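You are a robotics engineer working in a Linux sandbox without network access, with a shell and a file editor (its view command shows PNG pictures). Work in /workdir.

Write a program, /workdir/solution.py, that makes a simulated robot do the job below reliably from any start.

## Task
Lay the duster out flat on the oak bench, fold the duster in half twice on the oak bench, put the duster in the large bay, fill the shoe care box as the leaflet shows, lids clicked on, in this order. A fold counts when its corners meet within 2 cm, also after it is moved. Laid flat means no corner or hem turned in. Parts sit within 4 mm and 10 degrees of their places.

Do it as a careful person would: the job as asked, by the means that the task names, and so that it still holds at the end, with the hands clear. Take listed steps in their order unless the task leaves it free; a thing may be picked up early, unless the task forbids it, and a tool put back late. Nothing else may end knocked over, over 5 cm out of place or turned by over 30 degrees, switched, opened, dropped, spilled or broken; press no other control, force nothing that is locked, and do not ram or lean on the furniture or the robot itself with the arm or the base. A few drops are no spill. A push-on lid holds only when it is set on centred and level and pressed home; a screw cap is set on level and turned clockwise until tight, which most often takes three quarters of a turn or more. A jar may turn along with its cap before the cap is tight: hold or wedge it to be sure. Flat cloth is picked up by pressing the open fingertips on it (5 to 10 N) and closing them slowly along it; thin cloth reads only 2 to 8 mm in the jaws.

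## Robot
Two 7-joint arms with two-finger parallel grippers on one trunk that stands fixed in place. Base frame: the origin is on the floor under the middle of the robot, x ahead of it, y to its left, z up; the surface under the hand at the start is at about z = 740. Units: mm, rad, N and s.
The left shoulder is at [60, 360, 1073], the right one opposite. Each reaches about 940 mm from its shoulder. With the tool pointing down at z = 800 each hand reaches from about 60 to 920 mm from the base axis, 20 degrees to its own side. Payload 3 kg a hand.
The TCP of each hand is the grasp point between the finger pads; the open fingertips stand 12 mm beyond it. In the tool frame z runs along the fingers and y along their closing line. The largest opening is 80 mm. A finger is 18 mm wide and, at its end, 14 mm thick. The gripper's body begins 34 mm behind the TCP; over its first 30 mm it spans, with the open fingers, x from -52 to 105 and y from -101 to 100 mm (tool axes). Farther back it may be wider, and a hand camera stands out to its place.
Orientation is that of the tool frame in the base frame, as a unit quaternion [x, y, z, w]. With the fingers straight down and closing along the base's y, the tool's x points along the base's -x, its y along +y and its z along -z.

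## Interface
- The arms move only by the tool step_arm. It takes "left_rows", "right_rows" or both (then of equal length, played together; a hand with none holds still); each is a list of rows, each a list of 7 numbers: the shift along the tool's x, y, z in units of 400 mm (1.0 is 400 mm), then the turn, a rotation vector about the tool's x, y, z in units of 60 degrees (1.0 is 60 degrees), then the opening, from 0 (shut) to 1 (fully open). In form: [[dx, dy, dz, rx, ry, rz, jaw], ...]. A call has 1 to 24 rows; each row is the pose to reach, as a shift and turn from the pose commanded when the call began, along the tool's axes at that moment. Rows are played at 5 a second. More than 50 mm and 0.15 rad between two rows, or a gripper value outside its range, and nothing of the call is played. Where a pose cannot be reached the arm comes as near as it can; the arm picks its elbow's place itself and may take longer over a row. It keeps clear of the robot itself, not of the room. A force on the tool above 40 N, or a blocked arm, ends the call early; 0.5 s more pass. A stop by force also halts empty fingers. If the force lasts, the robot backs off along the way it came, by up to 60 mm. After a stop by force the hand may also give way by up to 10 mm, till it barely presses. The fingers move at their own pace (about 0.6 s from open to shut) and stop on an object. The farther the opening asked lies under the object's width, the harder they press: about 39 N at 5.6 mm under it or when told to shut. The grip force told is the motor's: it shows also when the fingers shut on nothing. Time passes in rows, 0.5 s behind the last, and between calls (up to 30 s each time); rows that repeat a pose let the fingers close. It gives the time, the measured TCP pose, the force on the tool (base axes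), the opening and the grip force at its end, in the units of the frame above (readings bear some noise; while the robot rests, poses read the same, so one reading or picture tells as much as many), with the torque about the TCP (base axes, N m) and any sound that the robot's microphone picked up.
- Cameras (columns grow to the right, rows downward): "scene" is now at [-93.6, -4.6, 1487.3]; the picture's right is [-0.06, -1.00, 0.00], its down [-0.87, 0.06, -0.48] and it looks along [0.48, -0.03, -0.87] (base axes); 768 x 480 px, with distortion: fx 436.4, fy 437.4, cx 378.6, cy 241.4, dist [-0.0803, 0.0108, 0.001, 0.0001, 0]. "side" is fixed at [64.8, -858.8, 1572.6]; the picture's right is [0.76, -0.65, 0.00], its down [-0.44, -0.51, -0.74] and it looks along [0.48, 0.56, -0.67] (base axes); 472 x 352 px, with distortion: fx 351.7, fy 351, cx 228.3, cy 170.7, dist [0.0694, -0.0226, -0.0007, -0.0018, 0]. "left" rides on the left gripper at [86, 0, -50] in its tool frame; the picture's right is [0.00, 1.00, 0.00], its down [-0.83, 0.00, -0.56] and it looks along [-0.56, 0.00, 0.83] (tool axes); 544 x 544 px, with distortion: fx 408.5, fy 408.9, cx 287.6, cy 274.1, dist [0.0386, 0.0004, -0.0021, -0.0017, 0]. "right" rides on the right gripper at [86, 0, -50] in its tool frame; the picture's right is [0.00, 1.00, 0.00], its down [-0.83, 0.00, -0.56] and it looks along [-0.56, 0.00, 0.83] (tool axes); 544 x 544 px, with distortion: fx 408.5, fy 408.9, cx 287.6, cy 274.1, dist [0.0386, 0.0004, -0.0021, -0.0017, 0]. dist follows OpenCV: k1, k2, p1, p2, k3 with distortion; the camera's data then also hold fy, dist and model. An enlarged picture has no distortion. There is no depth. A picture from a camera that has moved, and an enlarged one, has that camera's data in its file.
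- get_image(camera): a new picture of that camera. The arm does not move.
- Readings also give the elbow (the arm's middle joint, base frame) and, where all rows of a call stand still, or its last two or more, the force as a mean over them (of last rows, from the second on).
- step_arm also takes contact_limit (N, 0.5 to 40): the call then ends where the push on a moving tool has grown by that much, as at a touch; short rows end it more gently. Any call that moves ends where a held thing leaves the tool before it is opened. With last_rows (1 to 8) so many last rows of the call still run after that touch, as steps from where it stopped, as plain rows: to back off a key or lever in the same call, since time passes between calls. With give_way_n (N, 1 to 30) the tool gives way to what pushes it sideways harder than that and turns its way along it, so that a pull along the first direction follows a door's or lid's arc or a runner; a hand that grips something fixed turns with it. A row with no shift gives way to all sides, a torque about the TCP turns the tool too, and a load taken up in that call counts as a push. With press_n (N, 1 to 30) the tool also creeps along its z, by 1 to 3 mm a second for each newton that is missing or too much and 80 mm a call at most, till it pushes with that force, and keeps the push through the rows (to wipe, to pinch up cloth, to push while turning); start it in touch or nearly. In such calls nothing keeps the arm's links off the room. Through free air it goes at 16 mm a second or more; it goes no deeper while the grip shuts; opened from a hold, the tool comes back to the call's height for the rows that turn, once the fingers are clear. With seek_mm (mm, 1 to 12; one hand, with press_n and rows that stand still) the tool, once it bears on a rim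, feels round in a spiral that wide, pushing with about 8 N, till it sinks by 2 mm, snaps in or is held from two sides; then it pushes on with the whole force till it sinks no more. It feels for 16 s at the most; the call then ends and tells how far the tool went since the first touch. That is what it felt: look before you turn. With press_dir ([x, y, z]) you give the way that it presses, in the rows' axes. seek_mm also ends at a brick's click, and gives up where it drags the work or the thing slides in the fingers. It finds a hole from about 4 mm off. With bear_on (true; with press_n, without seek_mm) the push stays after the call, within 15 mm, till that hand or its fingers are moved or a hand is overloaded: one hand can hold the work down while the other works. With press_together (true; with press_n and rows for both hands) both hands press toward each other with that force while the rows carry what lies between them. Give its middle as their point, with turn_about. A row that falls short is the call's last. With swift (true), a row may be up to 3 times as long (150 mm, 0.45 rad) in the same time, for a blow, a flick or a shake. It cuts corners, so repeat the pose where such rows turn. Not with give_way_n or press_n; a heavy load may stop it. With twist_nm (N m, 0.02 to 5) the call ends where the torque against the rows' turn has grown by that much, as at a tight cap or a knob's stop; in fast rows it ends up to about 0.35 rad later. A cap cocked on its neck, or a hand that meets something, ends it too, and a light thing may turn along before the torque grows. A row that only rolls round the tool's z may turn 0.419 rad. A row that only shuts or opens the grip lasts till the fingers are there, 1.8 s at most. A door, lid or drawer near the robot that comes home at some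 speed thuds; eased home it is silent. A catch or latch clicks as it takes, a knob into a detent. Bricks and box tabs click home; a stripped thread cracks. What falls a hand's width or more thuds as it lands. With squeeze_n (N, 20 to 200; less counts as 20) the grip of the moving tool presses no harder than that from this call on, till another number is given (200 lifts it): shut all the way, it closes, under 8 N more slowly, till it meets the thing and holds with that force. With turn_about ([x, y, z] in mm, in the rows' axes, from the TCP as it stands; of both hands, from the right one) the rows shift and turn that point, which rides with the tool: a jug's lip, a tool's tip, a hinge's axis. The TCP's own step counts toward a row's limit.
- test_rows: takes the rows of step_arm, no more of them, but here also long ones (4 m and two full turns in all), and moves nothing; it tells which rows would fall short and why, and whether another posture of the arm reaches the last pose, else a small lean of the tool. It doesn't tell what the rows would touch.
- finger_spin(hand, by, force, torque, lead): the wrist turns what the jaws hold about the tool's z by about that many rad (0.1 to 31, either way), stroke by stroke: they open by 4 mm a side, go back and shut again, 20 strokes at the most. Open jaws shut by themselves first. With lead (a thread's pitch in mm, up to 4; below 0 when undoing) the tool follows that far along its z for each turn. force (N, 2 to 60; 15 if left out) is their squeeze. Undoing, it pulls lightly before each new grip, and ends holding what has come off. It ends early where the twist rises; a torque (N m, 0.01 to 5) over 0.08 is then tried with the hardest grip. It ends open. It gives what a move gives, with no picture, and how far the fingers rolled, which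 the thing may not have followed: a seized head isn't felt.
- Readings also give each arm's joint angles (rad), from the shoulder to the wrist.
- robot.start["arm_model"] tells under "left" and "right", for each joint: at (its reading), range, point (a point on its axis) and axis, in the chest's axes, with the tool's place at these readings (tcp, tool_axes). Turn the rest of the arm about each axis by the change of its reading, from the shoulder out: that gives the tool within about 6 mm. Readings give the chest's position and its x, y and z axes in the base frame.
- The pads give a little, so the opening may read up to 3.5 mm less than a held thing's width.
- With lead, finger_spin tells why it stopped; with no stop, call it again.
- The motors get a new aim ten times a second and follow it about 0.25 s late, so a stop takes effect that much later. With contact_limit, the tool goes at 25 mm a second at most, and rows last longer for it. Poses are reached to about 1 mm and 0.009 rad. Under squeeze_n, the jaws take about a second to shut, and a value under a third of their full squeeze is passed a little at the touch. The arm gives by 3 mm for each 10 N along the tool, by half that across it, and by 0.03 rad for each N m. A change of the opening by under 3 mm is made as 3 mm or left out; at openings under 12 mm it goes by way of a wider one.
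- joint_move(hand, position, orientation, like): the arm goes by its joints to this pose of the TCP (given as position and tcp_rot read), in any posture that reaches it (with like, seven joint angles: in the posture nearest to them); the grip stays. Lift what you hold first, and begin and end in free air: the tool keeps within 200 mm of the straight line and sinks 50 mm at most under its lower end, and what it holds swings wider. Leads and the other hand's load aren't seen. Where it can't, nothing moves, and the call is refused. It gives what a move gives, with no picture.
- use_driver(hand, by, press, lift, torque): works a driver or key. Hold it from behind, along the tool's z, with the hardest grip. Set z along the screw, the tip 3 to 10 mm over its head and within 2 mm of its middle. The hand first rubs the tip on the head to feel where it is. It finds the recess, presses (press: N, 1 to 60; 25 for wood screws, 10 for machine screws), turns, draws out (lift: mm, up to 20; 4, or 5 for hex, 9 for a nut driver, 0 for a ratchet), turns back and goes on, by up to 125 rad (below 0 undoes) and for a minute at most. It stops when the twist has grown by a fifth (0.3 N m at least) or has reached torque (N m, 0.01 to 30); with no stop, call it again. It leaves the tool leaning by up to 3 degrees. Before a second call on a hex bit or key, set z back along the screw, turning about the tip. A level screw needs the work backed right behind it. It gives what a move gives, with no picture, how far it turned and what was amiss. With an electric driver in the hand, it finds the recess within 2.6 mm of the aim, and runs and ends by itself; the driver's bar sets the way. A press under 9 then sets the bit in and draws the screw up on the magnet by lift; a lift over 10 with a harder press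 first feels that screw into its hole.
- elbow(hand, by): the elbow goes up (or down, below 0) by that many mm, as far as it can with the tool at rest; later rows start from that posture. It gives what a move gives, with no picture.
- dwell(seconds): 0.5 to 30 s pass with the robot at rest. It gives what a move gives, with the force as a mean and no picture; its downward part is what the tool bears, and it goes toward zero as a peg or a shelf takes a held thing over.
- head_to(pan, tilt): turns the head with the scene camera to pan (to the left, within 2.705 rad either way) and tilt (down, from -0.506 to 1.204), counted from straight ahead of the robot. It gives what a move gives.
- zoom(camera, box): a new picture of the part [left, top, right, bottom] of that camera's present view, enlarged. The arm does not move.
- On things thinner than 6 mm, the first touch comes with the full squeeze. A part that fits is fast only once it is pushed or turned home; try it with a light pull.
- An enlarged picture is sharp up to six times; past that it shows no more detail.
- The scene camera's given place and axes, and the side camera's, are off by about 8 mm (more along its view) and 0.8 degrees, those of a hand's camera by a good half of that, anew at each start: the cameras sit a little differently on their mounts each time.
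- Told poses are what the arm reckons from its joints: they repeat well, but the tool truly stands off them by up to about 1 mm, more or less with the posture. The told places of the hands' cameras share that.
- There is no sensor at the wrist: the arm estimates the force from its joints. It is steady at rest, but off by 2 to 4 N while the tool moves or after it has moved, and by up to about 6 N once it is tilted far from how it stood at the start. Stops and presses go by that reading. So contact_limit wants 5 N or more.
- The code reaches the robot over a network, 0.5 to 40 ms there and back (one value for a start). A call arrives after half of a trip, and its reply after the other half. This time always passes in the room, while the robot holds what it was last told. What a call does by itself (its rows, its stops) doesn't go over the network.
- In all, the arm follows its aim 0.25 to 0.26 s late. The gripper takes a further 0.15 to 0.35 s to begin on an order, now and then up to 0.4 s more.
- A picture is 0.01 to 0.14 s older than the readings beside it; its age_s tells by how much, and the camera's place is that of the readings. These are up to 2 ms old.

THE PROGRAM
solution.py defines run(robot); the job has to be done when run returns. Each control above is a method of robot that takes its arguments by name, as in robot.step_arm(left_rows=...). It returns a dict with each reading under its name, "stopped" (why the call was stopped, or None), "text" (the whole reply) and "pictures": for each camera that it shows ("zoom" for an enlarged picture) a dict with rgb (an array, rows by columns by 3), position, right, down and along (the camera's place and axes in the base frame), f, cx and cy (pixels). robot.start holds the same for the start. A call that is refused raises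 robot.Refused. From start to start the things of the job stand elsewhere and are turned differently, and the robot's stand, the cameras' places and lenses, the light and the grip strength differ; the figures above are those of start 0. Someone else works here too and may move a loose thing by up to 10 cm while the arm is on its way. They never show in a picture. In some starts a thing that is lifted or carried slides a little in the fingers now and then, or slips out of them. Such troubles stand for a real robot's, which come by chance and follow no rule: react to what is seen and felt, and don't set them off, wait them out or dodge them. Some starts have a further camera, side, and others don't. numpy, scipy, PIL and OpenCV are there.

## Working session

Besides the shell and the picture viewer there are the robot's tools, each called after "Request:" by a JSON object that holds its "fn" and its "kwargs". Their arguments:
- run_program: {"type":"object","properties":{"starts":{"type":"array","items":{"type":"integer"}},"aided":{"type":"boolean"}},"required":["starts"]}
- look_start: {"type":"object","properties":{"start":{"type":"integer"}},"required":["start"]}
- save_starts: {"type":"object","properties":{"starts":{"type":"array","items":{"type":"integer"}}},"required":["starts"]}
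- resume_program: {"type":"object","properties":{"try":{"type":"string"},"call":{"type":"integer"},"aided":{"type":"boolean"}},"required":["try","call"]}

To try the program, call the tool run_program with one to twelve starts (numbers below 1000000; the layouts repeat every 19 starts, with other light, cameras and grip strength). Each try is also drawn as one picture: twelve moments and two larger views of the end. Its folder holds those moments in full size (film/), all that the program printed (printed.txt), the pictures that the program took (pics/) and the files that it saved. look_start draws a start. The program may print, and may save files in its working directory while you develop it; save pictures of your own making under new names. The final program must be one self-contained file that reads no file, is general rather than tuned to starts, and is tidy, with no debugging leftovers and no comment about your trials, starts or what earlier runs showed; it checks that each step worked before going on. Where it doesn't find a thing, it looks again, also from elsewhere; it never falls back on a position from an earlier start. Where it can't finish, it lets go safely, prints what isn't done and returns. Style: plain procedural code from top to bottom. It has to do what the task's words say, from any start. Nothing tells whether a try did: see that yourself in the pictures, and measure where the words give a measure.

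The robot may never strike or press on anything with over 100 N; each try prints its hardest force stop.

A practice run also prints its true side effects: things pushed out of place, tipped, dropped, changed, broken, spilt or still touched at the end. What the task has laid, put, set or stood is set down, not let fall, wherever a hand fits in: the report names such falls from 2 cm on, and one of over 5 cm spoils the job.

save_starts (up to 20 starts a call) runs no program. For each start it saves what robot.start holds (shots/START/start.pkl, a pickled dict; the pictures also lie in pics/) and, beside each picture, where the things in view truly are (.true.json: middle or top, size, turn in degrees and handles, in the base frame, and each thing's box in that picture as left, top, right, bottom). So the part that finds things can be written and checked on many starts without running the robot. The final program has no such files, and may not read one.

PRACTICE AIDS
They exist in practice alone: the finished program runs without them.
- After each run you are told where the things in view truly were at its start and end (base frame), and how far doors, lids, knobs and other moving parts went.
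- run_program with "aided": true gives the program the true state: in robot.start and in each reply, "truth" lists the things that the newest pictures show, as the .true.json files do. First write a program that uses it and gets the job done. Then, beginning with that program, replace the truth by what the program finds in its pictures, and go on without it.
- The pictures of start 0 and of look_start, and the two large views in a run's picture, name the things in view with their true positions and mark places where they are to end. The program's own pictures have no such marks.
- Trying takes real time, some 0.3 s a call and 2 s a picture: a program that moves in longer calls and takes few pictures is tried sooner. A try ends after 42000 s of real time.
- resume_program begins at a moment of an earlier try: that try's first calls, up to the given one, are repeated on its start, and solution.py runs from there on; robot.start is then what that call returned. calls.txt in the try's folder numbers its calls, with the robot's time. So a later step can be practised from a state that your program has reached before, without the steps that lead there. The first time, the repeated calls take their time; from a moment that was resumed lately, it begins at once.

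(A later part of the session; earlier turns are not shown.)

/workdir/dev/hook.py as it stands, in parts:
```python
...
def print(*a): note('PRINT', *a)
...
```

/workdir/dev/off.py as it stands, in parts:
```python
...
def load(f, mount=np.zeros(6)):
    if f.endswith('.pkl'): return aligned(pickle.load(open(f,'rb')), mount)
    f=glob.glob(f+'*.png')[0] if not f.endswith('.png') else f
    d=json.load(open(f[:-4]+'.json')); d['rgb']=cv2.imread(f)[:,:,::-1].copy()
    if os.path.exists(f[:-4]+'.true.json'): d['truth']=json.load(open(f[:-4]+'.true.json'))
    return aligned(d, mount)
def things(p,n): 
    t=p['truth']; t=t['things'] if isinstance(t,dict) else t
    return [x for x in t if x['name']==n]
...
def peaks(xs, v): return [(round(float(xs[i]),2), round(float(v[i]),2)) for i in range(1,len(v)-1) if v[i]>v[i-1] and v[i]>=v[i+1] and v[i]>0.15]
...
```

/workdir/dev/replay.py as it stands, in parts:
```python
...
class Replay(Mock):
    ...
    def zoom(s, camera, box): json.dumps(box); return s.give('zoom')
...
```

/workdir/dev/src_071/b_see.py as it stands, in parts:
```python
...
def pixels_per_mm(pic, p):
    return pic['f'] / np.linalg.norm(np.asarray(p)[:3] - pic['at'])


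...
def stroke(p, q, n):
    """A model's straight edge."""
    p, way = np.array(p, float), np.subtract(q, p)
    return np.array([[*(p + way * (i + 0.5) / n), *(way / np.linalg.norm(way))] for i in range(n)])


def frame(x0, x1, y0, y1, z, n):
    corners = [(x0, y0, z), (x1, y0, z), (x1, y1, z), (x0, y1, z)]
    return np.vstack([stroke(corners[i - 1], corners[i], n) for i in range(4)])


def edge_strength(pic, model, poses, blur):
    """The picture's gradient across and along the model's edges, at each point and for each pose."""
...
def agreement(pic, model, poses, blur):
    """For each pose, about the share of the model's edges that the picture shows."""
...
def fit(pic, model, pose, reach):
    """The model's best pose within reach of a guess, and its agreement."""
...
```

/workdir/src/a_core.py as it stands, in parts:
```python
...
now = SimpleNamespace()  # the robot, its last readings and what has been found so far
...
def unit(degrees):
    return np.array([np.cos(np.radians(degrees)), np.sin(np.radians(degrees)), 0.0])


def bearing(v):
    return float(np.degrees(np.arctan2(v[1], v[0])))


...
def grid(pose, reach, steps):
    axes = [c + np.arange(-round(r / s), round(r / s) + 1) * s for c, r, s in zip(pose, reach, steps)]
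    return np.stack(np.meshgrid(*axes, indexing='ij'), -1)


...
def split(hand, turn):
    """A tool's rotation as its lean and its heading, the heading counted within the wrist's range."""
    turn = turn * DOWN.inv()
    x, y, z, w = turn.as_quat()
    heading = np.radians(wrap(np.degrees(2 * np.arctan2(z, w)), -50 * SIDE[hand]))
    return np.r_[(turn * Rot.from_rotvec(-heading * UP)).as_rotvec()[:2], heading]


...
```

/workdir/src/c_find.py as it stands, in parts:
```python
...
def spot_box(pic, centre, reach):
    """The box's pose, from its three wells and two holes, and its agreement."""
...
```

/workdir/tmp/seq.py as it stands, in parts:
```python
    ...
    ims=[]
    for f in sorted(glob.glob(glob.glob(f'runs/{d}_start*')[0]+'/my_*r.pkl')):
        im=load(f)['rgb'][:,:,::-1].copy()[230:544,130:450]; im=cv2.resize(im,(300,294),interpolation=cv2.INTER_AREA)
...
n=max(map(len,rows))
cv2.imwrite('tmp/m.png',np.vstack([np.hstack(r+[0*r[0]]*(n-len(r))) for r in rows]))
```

```bash
cd /workdir && cat > tmp/g6.py <<'EOF'
exec(open('/workdir/dev/off.py').read())
def C(f):
    p=pickle.load(open(f,'rb')); t=[x for x in p['truth'] if x['name']=='duster']
    return (np.array(t[0]['own_corners'],float) if t else None), p
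def tcp(p):
    r,d,a=(np.array(p[k]) for k in ('right','down','along')); x=-0.83*d-0.56*a; z=-0.56*d+0.83*a
    return np.array(p['position'])-86*x+50*z
rows=[]
for r in sys.argv[1:]:
  for d in sorted(glob.glob('runs/%s_start*'%r)):
    t=open(d+'/log.txt').read(); fs=sorted(glob.glob(d+'/my_*.pkl')); n=lambda f:int(f[-8:-5])
    g=re.search(r'(\d+)\|\d+ guess',t); o=re.search(r'(\d+)\|\d+ F open right',t); m=re.search(r'(\d+)\|\d+ M true',t)
    if not (g and o and m): continue
    g,o,m=(int(x.group(1)) for x in (g,o,m)); last=lambda k,s:[f for f in fs if n(f)<=k and f[-5]==s][-1]
    flat,_=C(last(g,'s')); (l2,pl),(r2,pr)=C(last(g,'l')),C(last(g,'r')); (_,ol),(op,orr)=C(last(o,'l')),C(last(o,'r')); st,_=C(last(m,'s'))
    body=(bearing(flat[0]-flat[1])+bearing(flat[3]-flat[2]))/2
    hl,hr=tcp(ol),tcp(orr); hb=bearing(hl-hr)-90; A=unit(body+90); F=unit(body)
    al=unit(bearing(st[0]-st[3])); ac=unit(bearing(st[0]-st[3])+90)
    off=((st[1]-st[0])@al+(st[2]-st[3])@al)/2; rot=((st[1]-st[0])@ac-(st[2]-st[3])@ac)
    mv=lambda a,b:'(%3d,%3d)'%((a-b)@F,(a-b)@A)
    lat=((hl+hr)/2-(op[0]+op[3])/2)@A
    rows.append([int(r),off,rot,hb-body,lat,((hl+hr)/2-flat.mean(0))@A,bearing(op[0]-op[3])-90-body])
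    print(r,d[-3:],'off %4.1f rot %3d | hands-body %4.1f far(flat) %4.1f near(flat) %4.1f far(open) %4.1f lat %4.1f lat0 %4.1f'%(off,rot,hb-body,bearing(flat[0]-flat[3])-90-body,bearing(flat[1]-flat[2])-90-body,rows[-1][6],lat,rows[-1][5]),'c0',mv(r2[0],flat[0]),mv(op[0],r2[0]),'c3',mv(r2[3],flat[3]),mv(op[3],r2[3]))
R=np.array(rows); np.save('tmp/g6.npy',R)
EOF
python3 tmp/g6.py 070 071 083
```

```text
070 514 off  2.5 rot  13 | hands-body  0.1 far(flat) -0.8 near(flat) -1.2 far(open) -0.4 lat  3.0 lat0  2.1 c0 (  0,  0) (-12,  0) c3 (  0,  0) (-10,  0)
070 515 off -7.5 rot   1 | hands-body -1.8 far(flat) -1.5 near(flat) -1.6 far(open) -3.0 lat  4.9 lat0  2.6 c0 (  0,  0) (-13, -1) c3 (  0,  0) (-20, -3)
070 516 off -2.0 rot   4 | hands-body -1.2 far(flat) -1.7 near(flat) -1.4 far(open)  0.1 lat -2.4 lat0  6.5 c0 (  0,  0) (-10,  9) c3 (  0,  0) ( -1,  8)
070 517 off -1.9 rot   2 | hands-body -0.9 far(flat) -2.1 near(flat) -1.5 far(open) -1.5 lat  0.9 lat0  3.9 c0 (  0,  0) (-14,  3) c3 (  0,  0) (-11,  3)
070 518 off  0.5 rot   4 | hands-body  0.2 far(flat) -1.6 near(flat) -1.0 far(open) -3.2 lat  3.0 lat0  4.5 c0 (  0,  0) (-10,  3) c3 (  0,  0) (-18,  0)
070 519 off -3.5 rot   1 | hands-body -1.5 far(flat) -1.1 near(flat) -1.3 far(open) -2.1 lat  1.3 lat0  5.0 c0 (  0,  0) ( -8,  3) c3 (  0,  0) (-13,  3)
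070 520 off -3.5 rot   6 | hands-body  0.1 far(flat) -1.3 near(flat) -1.9 far(open) -1.7 lat  3.3 lat0  4.4 c0 (  0,  0) (-12,  1) c3 (  0,  0) (-14,  1)
070 522 off -7.0 rot   0 | hands-body -0.8 far(flat) -1.8 near(flat) -1.6 far(open) -1.8 lat  1.3 lat0  0.4 c0 (  0,  0) (-15,  0) c3 (  0,  0) (-16, -1)
070 524 off -4.6 rot  -6 | hands-body  0.7 far(flat)  1.6 near(flat) -1.8 far(open) -0.7 lat -4.5 lat0  5.3 c0 (  0,  0) (  1, 13) c3 (  0,  0) ( -9,  5)
070 525 off  4.0 rot  18 | hands-body -1.2 far(flat) -1.1 near(flat)  1.1 far(open) -3.7 lat  4.4 lat0  0.8 c0 (  0,  0) ( -5, -1) c3 (  0,  0) (-18, -6)
070 528 off -3.0 rot  -2 | hands-body -0.1 far(flat) -1.7 near(flat) -1.5 far(open) -2.7 lat  1.4 lat0  3.3 c0 (  0,  0) (-12,  2) c3 (  0,  0) (-17,  0)
071 532 off -0.3 rot   3 | hands-body  1.2 far(flat) -0.7 near(flat) -1.6 far(open) -2.5 lat  5.1 lat0  5.7 c0 (-14,  4) (  4,  0) c3 (-15,  0) ( -4, -1)
071 533 off  1.9 rot  14 | hands-body -0.4 far(flat) -2.3 near(flat) -1.7 far(open) -2.5 lat  1.3 lat0  4.0 c0 (-17,  4) (  3, -1) c3 (-12,  1) ( -1,  0)
071 534 off  1.5 rot  13 | hands-body  0.8 far(flat) -2.1 near(flat) -1.7 far(open) -2.0 lat  2.6 lat0  3.8 c0 (-16,  1) (  3, -1) c3 (-11,  0) (  0,  1)
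071 535 off  5.5 rot  17 | hands-body -1.4 far(flat) -2.1 near(flat) -2.1 far(open) -6.4 lat  6.8 lat0  3.2 c0 (-13,  1) (  8, -2) c3 (-16, -1) (-11, -4)
071 536 off  1.4 rot  15 | hands-body -0.5 far(flat) -2.1 near(flat) -1.3 far(open) -2.1 lat  0.6 lat0  4.5 c0 (-18,  2) (  4,  0) c3 (-16,  1) (  2,  2)
071 537 off  3.0 rot   6 | hands-body -1.0 far(flat) -1.4 near(flat) -1.0 far(open) -1.8 lat  1.6 lat0  1.3 c0 (-19,  0) (  4, -1) c3 (-16,  0) (  0,  0)
071 538 off  1.3 rot  16 | hands-body  0.3 far(flat) -2.5 near(flat) -1.5 far(open) -1.7 lat  4.2 lat0  8.1 c0 (-16,  3) (  1,  0) c3 (-12,  3) (  0,  0)
071 539 off  0.5 rot  10 | hands-body  1.2 far(flat) -0.9 near(flat) -1.9 far(open) -1.5 lat  3.7 lat0  4.9 c0 (-12,  3) (  3, -1) c3 (-16,  0) (  4,  0)
071 541 off  4.3 rot   9 | hands-body -1.3 far(flat)  1.1 near(flat) -0.6 far(open) -3.2 lat  5.6 lat0  6.4 c0 ( -9,  2) (  8,  0) c3 (-16,  0) ( -6, -1)
071 543 off  2.9 rot  16 | hands-body -2.3 far(flat) -1.7 near(flat) -1.7 far(open) -4.5 lat  3.7 lat0  4.1 c0 (-13,  1) (  5,  0) c3 (-20,  0) ( -1,  0)
071 544 off  4.5 rot  17 | hands-body -2.1 far(flat) -1.3 near(flat) -1.9 far(open) -2.5 lat  1.7 lat0  5.8 c0 ( -9,  2) (  8,  1) c3 (-14,  2) (  7,  1)
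071 547 off  3.4 rot  15 | hands-body -1.1 far(flat) -2.2 near(flat) -1.8 far(open) -5.9 lat  4.0 lat0  7.1 c0 (-13,  4) (  8,  0) c3 (-12,  4) (-11, -1)
083 551 off  0.0 rot   6 | hands-body -1.2 far(flat) -0.7 near(flat) -1.5 far(open) -2.1 lat  0.8 lat0  4.4 c0 (-13,  6) (  5, -1) c3 (-13,  1) (  0,  1)
083 552 off  7.0 rot  11 | hands-body  0.2 far(flat) -1.4 near(flat) -0.3 far(open) -4.2 lat  9.0 lat0  6.3 c0 (-17,  3) ( 13,-12) c3 (-12,  1) ( -5,  1)
083 553 off -2.1 rot   5 | hands-body -0.0 far(flat) -1.9 near(flat) -1.9 far(open) -3.3 lat  0.5 lat0  5.3 c0 (-14,  6) (  5,  0) c3 (-11,  4) ( -4,  0)
083 554 off  1.0 rot   8 | hands-body -0.8 far(flat) -1.0 near(flat) -1.6 far(open) -1.6 lat  0.1 lat0  3.4 c0 (-16,  2) (  3,  0) c3 (-17,  0) (  2,  3)
083 555 off  7.1 rot  16 | hands-body -3.5 far(flat) -2.5 near(flat) -1.7 far(open) -2.9 lat  4.7 lat0  2.5 c0 (-16,  2) (  5, -3) c3 (-21,  0) (  7, -3)
083 556 off  3.0 rot   8 | hands-body  0.1 far(flat) -1.0 near(flat) -1.4 far(open) -1.6 lat  3.2 lat0  3.7 c0 (-16,  2) (  4, -1) c3 (-15, -1) (  0,  1)
083 557 off -2.0 rot   0 | hands-body -1.8 far(flat) -1.6 near(flat) -1.2 far(open) -4.0 lat -0.0 lat0  2.9 c0 (-14,  3) (  7,  0) c3 (-13,  1) ( -5,  0)
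083 558 off -1.0 rot   6 | hands-body  0.3 far(flat) -1.3 near(flat) -1.3 far(open) -1.8 lat  5.7 lat0 10.5 c0 (-18,  7) (  4, -2) c3 (-16,  3) (  0,  0)
083 560 off -0.5 rot   9 | hands-body -0.2 far(flat) -1.2 near(flat) -1.6 far(open) -1.6 lat  0.1 lat0  3.2 c0 (-16,  2) (  4,  0) c3 (-18,  0) (  3,  3)
083 562 off  2.5 rot  11 | hands-body -1.3 far(flat) -1.3 near(flat) -1.7 far(open) -2.9 lat  3.0 lat0  1.6 c0 (-17,  0) (  5,  0) c3 (-19, -2) (  0,  0)
083 563 off  3.8 rot  16 | hands-body -3.4 far(flat) -2.3 near(flat) -1.5 far(open) -8.2 lat  5.9 lat0  0.2 c0 (-12, -3) (  7, -1) c3 (-22, -3) (-12, -2)
083 566 off  2.9 rot  12 | hands-body -2.8 far(flat) -1.4 near(flat) -1.8 far(open) -3.6 lat -0.1 lat0  0.9 c0 (-16,  1) (  3,  0) c3 (-22, -2) ( -1,  3)
```

```bash
cd /workdir && python3 - <<'EOF'
exec(open('/workdir/dev/off.py').read())
ims=[]
for grp in ((551,553,555,557,560,563),(552,554,556,558,562,566)):
  for k in (0,1):
    for s in grp:
        d='runs/083_start%d'%s; t=open(d+'/log.txt').read(); m=int(re.search(r'(\d+)\|\d+ M true',t).group(1))
        f=[f for f in sorted(glob.glob(d+'/my_*r.pkl')) if int(f[-8:-5])>m][k]
        im=pickle.load(open(f,'rb'))['rgb'][:,:,::-1]
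        im=cv2.resize(im[304:544,130:450],(320,240)); im=im.copy(); cv2.putText(im,str(s),(3,14),0,0.5,(255,255,0),1); ims.append(im)
cv2.imwrite('tmp/m.png',np.vstack([np.hstack(ims[i:i+6]) for i in range(0,24,6)]))
EOF
```

```text
(no output)
```

View /workdir/tmp/m.png

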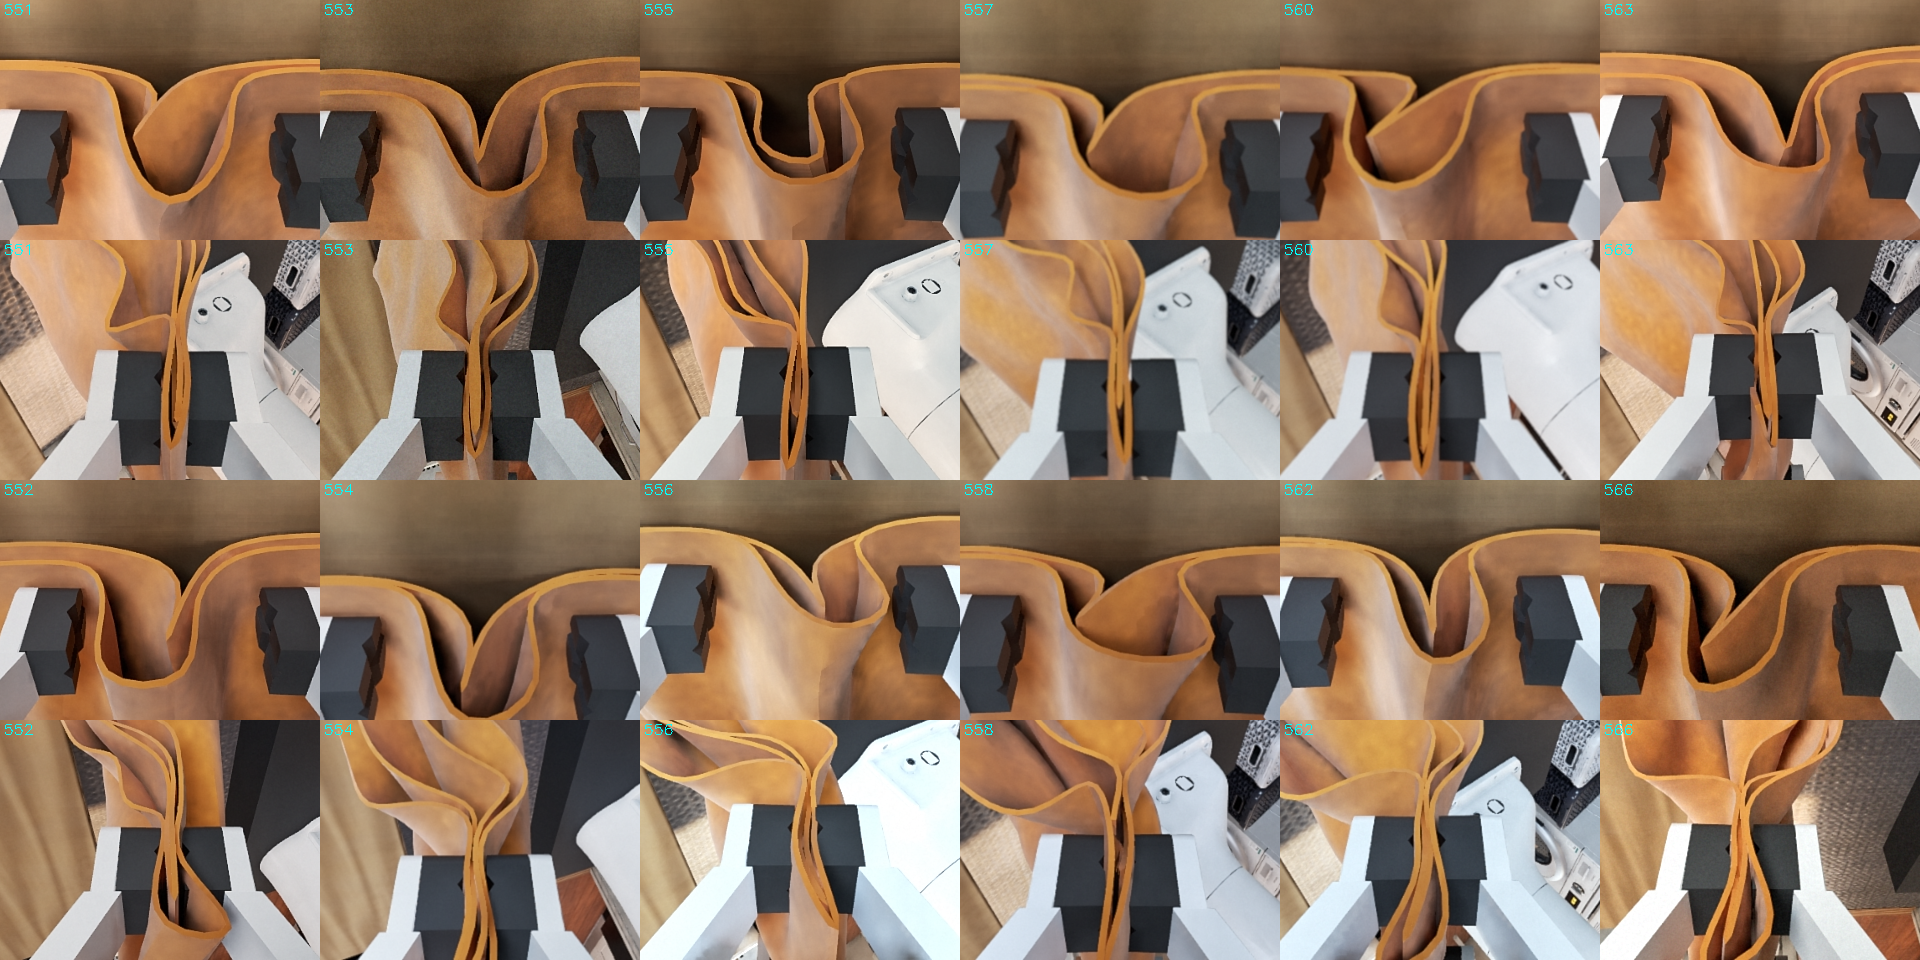

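```bash
cd /workdir && cat > tmp/g7.py <<'EOF'
import re,glob,json,sys,numpy as np
np.set_printoptions(precision=2,suppress=True)
B=lambda v:np.degrees(np.arctan2(v[1],v[0]))
X=[]
for r in sys.argv[1:]:
  for d in sorted(glob.glob('runs/%s_start*'%r)):
    t=open(d+'/log.txt').read(); g=re.search(r' guess',t); m=re.search(r' M true',t)
    if not(g and m) or d[-3:]=='552': continue
    c=[np.array(json.loads(x)) for x in re.findall(r'corner (?:left|right) (\[.*?\])',t[:g.start()])][-4:]
    if len(c)<4: continue
    L,R=[np.array(json.loads(x)) for x in re.findall(r'FOLD1 L(\S+) R(\[.*?\])',t[:m.start()])[-1]]
    h=re.findall(r'pinched \[\[left,(\[.*?\]),([\d.]+)\],\[right,(\[.*?\]),([\d.]+)',t[:g.start()])[-1]
    f=B(c[2]-c[3])-B(c[0]-c[1]); way=np.radians(B(c[0]-c[1])); A=np.array([np.cos(way),np.sin(way),0]); F=np.array([A[1],-A[0],0])
    lat=((c[2]+c[3])-(c[0]+c[1]))@A/2; ln=((c[2]+c[3])-(c[0]+c[1]))@F/2; w=np.linalg.norm(c[2]-c[3])
    X.append([int(r),(L[0]+R[0])/2,L[1]-R[1],(L[1]+R[1])/2,f,lat,ln,w,L[0]-R[0]])
    print(r,d[-3:],np.array(X[-1][1:]))
X=np.array(X); runs=sorted(set(X[:,0])); D=np.array([X[:,0]==r for r in runs]).T*1.0
for name,y in (('off',X[:,1]),('rot',X[:,2]),('y',X[:,3])):
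  for cols in ((),(4,),(5,),(4,5),(4,5,6)):
    M=np.c_[D,X[:,cols]-X[:,cols].mean(0)]; k=np.linalg.lstsq(M,y,rcond=None)[0]; print(name,cols,k,'sd %.2f'%(y-M@k).std())
print(X[:,4:].mean(0))
EOF
python3 tmp/g7.py 071 083
```

```text
071 532 [  0.     3.     5.5    0.79   4.08 277.12 296.2   -2.  ]
071 533 [  2.    14.     4.     0.26   7.65 275.61 285.99   6.  ]
071 534 [  1.5   13.     2.5    0.96   6.4  278.39 294.44   3.  ]
071 535 [  5.5   17.     8.5   -0.4    7.42 278.15 289.34   1.  ]
071 536 [  1.5   15.     3.5   -0.29   5.55 273.51 288.6    7.  ]
071 537 [  3.     7.     2.5   -0.03   5.38 274.24 289.21   4.  ]
071 538 [  1.    17.    -6.5    0.24   8.21 277.15 286.61  -6.  ]
071 539 [  0.5   11.     4.5    0.2    4.79 279.52 290.71   3.  ]
071 541 [  4.     9.     5.5   -1.15   6.93 279.99 287.81   4.  ]
071 543 [  3.    16.     3.    -1.09   8.8  275.11 291.08   4.  ]
071 544 [  4.5   18.     7.    -1.87   8.37 277.33 293.66   7.  ]
071 547 [  3.5   15.     8.5    0.11  12.54 279.06 288.09   3.  ]
083 551 [  0.     7.     2.5    0.16   7.79 277.56 294.02   2.  ]
083 553 [ -2.     5.    10.5    0.63   7.97 277.71 290.12   4.  ]
083 554 [  1.     8.     3.     0.43   7.06 274.32 292.02   4.  ]
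083 555 [  7.    17.    -1.5   -1.51   8.2  274.16 289.05  -2.  ]
083 556 [  3.     8.     4.     0.93   5.43 278.35 292.71   4.  ]
083 557 [ -2.     0.     5.     0.73  11.34 277.57 290.4    2.  ]
083 558 [ -1.     7.     2.5    0.19   7.5  275.81 289.74   2.  ]
083 560 [ -0.5    9.     3.5    0.48   3.52 278.03 291.81   9.  ]
083 562 [  2.5   11.     3.5   -0.24   3.41 275.58 290.73   5.  ]
083 563 [  4.    17.     6.5   -1.59   2.86 276.54 286.65   0.  ]
083 566 [  3.    12.     2.    -0.45   7.09 272.13 291.62   4.  ]
off () [2.5  1.36] sd 2.19
off (4,) [ 2.34  1.53 -1.96] sd 1.52
off (5,) [ 2.51  1.36 -0.03] sd 2.19
off (4, 5) [ 2.35  1.53 -1.96 -0.02] sd 1.52
off (4, 5, 6) [ 2.37  1.5  -1.93 -0.02 -0.05] sd 1.52
rot () [12.92  9.18] sd 4.56
rot (4,) [12.62  9.5  -3.69] sd 3.47
rot (5,) [12.92  9.18 -0.02] sd 4.56
rot (4, 5) [12.62  9.5  -3.69 -0.01] sd 3.47
rot (4, 5, 6) [12.73  9.39 -3.55  0.01 -0.22] sd 3.44
y () [4.04 3.77] sd 3.36
y (4,) [ 4.04  3.78 -0.07] sd 3.36
y (5,) [4.02 3.8  0.07] sd 3.35
y (4, 5) [ 4.01  3.8  -0.07  0.07] sd 3.35
y (4, 5, 6) [ 3.67  4.17 -0.52  0.03  0.7 ] sd 3.08
[ -0.11   6.88 276.65 290.46   2.96]
```

```bash
cd /workdir && ls runs/083_start556/pics | grep -E "^14[0-9].*png" | tr '\n' ' '; python3 - <<'EOF'
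exec(open('/workdir/dev/off.py').read())
st=pickle.load(open(sorted(glob.glob('runs/083_start556/state_*.pkl'))[-1],'rb')); vars(now).update(st)
p=load('runs/083_start556/my_145b.pkl',now.mount['right']); now.box=p['box']; print(now.box, things(p,'shoe care box'))
t0=time.time(); print(spot_box(p,now.box,220), time.time()-t0)
z=load([f for f in sorted(glob.glob('runs/083_start556/pics/14*zoom.png'))][0],now.mount['scene']); print(spot_box(z,now.box,220))
q=load('runs/083_start556/my_137r.pkl',now.mount['right']); print(things(q,'shoe care box'))
ims=[cv2.resize(a['rgb'][:,:,::-1],(int(a['rgb'].shape[1]*480/a['rgb'].shape[0]),480)) for a in (q,p,z)]
cv2.imwrite('tmp/m.png',np.hstack(ims))
EOF
```

```text
145_scene.png 146_zoom.png 147_zoom.png [ 603.65 -311.96  740.     -6.91] [{'name': 'shoe care box', 'centre': [665.0, -305.0, 758.0], 'size': [210.0, 320.0, 36.0], 'yaw': -98.0, 'tilt': 0, 'foot_top_z': [740.0, 776.0]}]
(array([ 717.65, -208.27,  740.  , -180.18]), 0.11622912215371979) 2.445410966873169
(array([ 604.04, -311.5 ,  740.  ,   -7.16]), 0.7380732338786035)
[{'name': 'shoe care box', 'centre': [602.0, -311.0, 758.0], 'size': [210.0, 320.0, 36.0], 'yaw': -97.0, 'tilt': 0, 'foot_top_z': [740.0, 776.0]}]
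```

View /workdir/tmp/m.png

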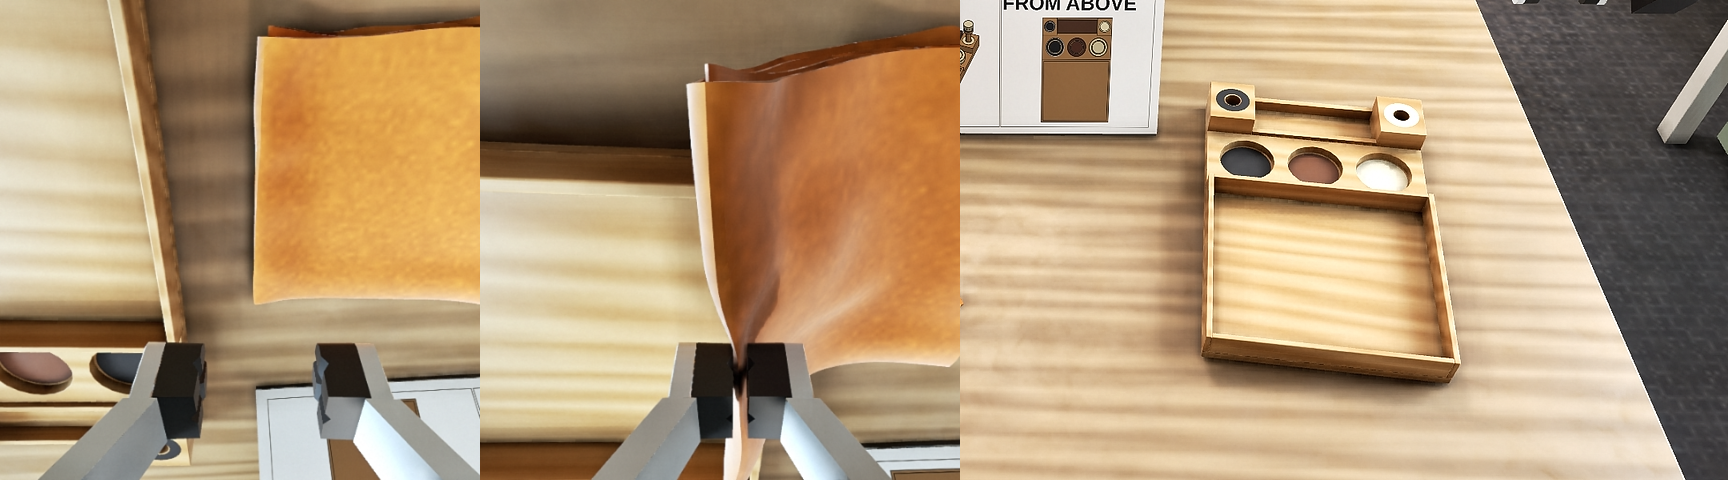

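```bash
cd /workdir && ls runs/083_start556/pics | grep -E "^1[56][0-9].*png" | tr '\n' ' '; python3 - <<'EOF'
exec(open('/workdir/dev/off.py').read())
st=pickle.load(open(sorted(glob.glob('runs/083_start556/state_*.pkl'))[-1],'rb')); vars(now).update(st)
fs=[f for f in sorted(glob.glob('runs/083_start556/pics/1[56]*zoom.png'))][:2]; ims=[]
for f in fs:
    z=load(f,now.mount['scene']); print(f,spot_box(z,now.box,220)); ims.append(cv2.resize(z['rgb'][:,:,::-1],(768,480)))
cv2.imwrite('tmp/m.png',np.hstack(ims))
EOF
```

```text
156_scene.png 157_zoom.png 158_zoom.png 160_right.png 166_right.png 169_right.png runs/083_start556/pics/157_zoom.png (array([ 604.1 , -311.62,  740.  ,   -7.14]), 0.7373200407085863)
runs/083_start556/pics/158_zoom.png (array([ 604.1 , -311.56,  740.  ,   -7.22]), 0.739190674326655)
```

View /workdir/tmp/m.png

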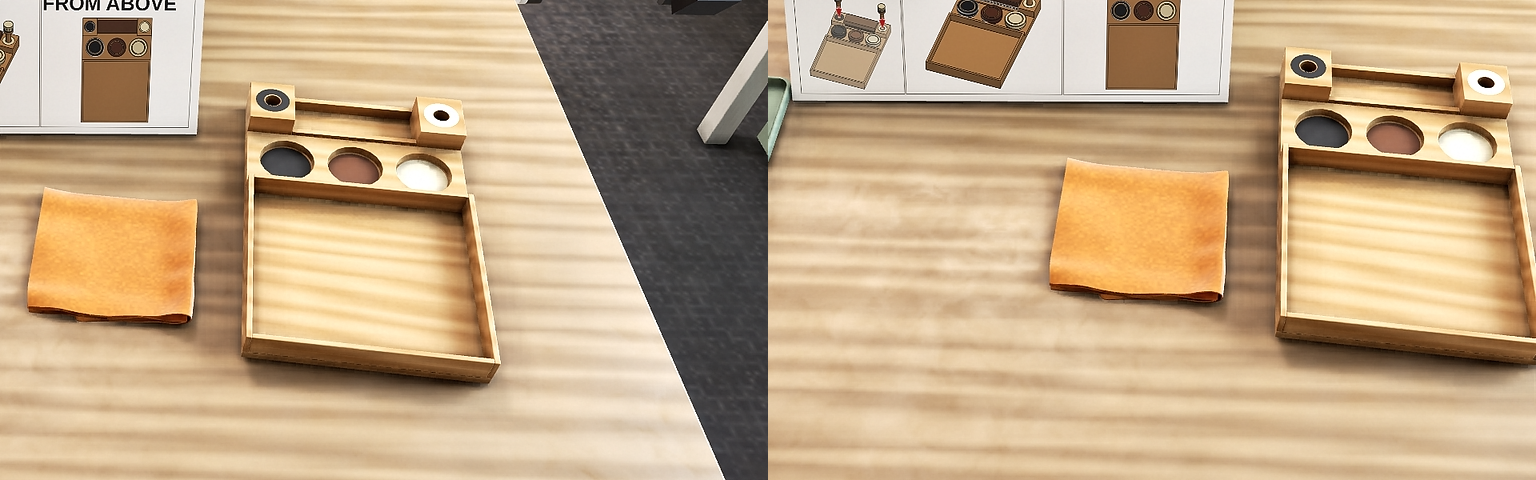

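```bash
cd /workdir && ls runs/083_start556/pics | grep -E "^1[78][0-9].*png" | tr '\n' ' '; python3 - <<'EOF'
exec(open('/workdir/dev/off.py').read())
st=pickle.load(open(sorted(glob.glob('runs/083_start556/state_*.pkl'))[-1],'rb')); vars(now).update(st)
fs=[f for f in sorted(glob.glob('runs/083_start556/pics/1[78]*zoom.png'))][:2]; ims=[]
for f in fs:
    z=load(f,now.mount['scene']); print(f,spot_box(z,now.box,220)); ims.append(cv2.resize(z['rgb'][:,:,::-1],(768,480)))
cv2.imwrite('tmp/m.png',np.hstack(ims))
EOF
```

```text
170_zoom.png 174_zoom.png 175_zoom.png 178_zoom.png 180_right.png 182_scene.png 183_zoom.png 184_zoom.png 186_zoom.png 188_right.png runs/083_start556/pics/170_zoom.png (array([ 730.53, -368.4 ,  740.  , -165.78]), 0.14266516157466594)
runs/083_start556/pics/174_zoom.png (array([ 664.3 , -312.75,  740.  ,   -5.77]), 0.7227042182725896)
```

View /workdir/tmp/m.png

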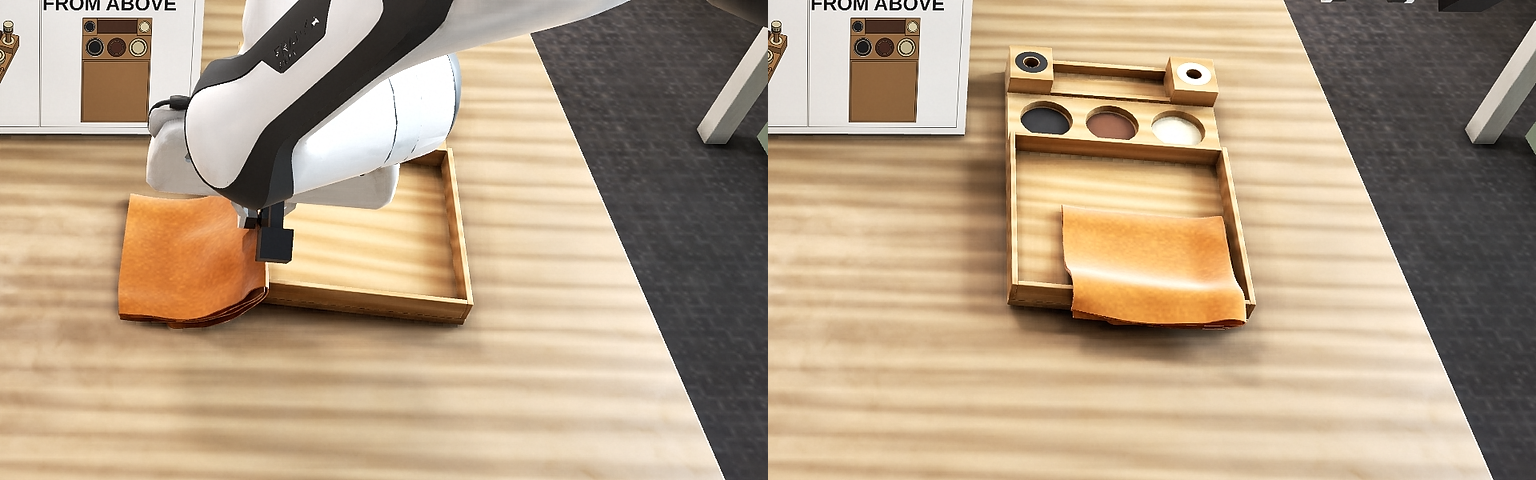

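```bash
cd /workdir && grep -l "drawn" runs/0[5-8]*/log.txt | wc -l; for f in $(grep -l "drawn" runs/0[5-8]*/log.txt); do python3 - $f <<'EOF'
import sys,re
L=open(sys.argv[1]).read().split('\n'); ph='survey'; out=[]
for l in L:
    if 'OPEN 0.9' in l: ph='flat'
    if 'FOLD1' in l: ph='fold1'
    if ' SPREAD' in l and 'bay' not in l: ph='packet'
    if 'spine' in l: ph='crest'
    if 'drawn' in l: ph='drawn'
    if '=====' in l: ph=l.split('=====')[1].strip()
    m=re.search(r'box\? \[(\S+?),(\S+?),\S+?,(\S+?)\] (\S+)',l)
    if m and abs(float(m.group(1)))+abs(float(m.group(2)))>15: out.append((ph,m.groups()))
    if 'box moved' in l: out.append((ph,'moved?'))
if out: print(sys.argv[1][5:17],out)
EOF
done; grep -h -A1 " crest \[" runs/083*/log.txt runs/071*/log.txt | grep -o "place.*moved" | tr '\n' ' '
```

```text
57
069_start495 [('crest', 'moved?')]
083_start556 [('crest', 'moved?'), ('drawn', ('60.7', '-0.80', '1.1', '0.72'))]
place 50 score 0.35 moved place 55 score 0.35 moved place 64 score 0.36 moved place 34 score 0.22 moved place 43 score 0.34 moved place 64 score 0.05 moved place 30 score 0.25 moved place 44 score 0.34 moved place 46 score 0.38 moved place 57 score 0.34 moved place 55 score 0.38 moved place 61 score 0.31 moved place 52 score 0.29 moved place 60 score 0.41 moved place 72 score 0.38 moved place 68 score 0.39 moved place 64 score 0.36 moved place 62 score 0.27 moved place 39 score 0.29 moved place 55 score 0.33 moved place 31 score 0.28 moved place 64 score 0.33 moved place 44 score 0.31 moved place 60 score 0.32 moved 
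```

```bash
cd /workdir && python3 - <<'EOF'
exec(open('/workdir/dev/off.py').read())
st=pickle.load(open(sorted(glob.glob('runs/083_start556/state_*.pkl'))[-1],'rb')); vars(now).update(st)
z=load('runs/083_start556/pics/157_zoom.png',now.mount['scene'])
S=lambda m:np.sqrt(edge_strength(z,m,now.box,1.0)[0]).mean()
xs=np.arange(-175,60,0.5); print('x',peaks(xs,[S(stroke((x,-70,36),(x,70,36),30)) for x in xs]))
ys=np.arange(-125,125,0.5); print('y',peaks(ys,[S(stroke((-130,y,36),(0,y,36),30)) for y in ys]))
WALLS=np.vstack([frame(-160,31,-105,105,36,10),frame(-155,26,-100,100,36,10),stroke((-160,-105,0),(-160,105,0),10)])
def spot_walls(pic):
    poses=grid(now.box,[105,105,0,12],[2.5,2.5,1,2]).reshape(-1,4)
    sc=agreement(pic,WALLS,poses,max(1.0,pixels_per_mm(pic,now.box)))
    return fit(pic,WALLS,poses[sc.argmax()],(3,3,0,1))
for f in ('157','170','174'):
    z=load('runs/083_start556/pics/%s_zoom.png'%f,now.mount['scene']); t0=time.time(); print(f,spot_walls(z),time.time()-t0)
EOF
grep -B3 -A4 "box moved" runs/069_start495/log.txt | cut -c1-150
```

```text
x [(-174.5, 0.28), (-164.5, 0.77), (-160.0, 0.32), (-146.5, 0.17), (-134.0, 0.19), (-124.5, 0.2), (-110.0, 0.16), (-104.0, 0.17), (-101.5, 0.18), (-86.0, 0.22), (-64.0, 0.24), (-58.5, 0.24), (-47.5, 0.23), (-39.0, 0.24), (-31.0, 0.23), (-13.0, 0.31), (-1.5, 0.43), (2.0, 0.48), (8.0, 0.4), (14.5, 0.29), (24.5, 0.84)]
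y [(-106.0, 0.15), (-101.5, 0.42), (-97.0, 0.64), (-92.0, 0.29), (-88.5, 0.32), (-85.0, 0.31), (-76.5, 0.16), (-75.0, 0.16), (-65.0, 0.21), (97.0, 0.26), (102.0, 0.53), (106.5, 0.68), (111.0, 0.33), (113.5, 0.21)]
157 (array([ 599.15, -309.46,  740.  ,   -7.33]), 0.7640682385574494) 1.751321792602539
170 (array([ 656.99, -301.57,  740.  ,   -7.44]), 0.37534944552220545) 1.715770959854126
174 (array([ 660.18, -310.42,  740.  ,   -5.85]), 0.658937868696589) 1.7459373474121094
142|225 pinched [[right,[526.2,-332.5,757.9],2.3]]
144|226 crest [T[64,123,1],3[92,123,2],2[104,123,1],B[105,113,2]]
146|227 place 37 score 0.20 moved [2.6,2.1,0.00,-1.8] true-est [-1.4,-1.5]
147|227 box moved [606.8,-490.5,740.0,8.3]
148|233 drawn 2.3 [-0.03,-64.9,21.7]
152|237 bay SPREAD 36/36[[-4,24,-2],[-19,-10,0],[-1,-4,0]] z751 [-83.2,-91.4] [95.4,87.3]
152|237 END real 1933.5
```

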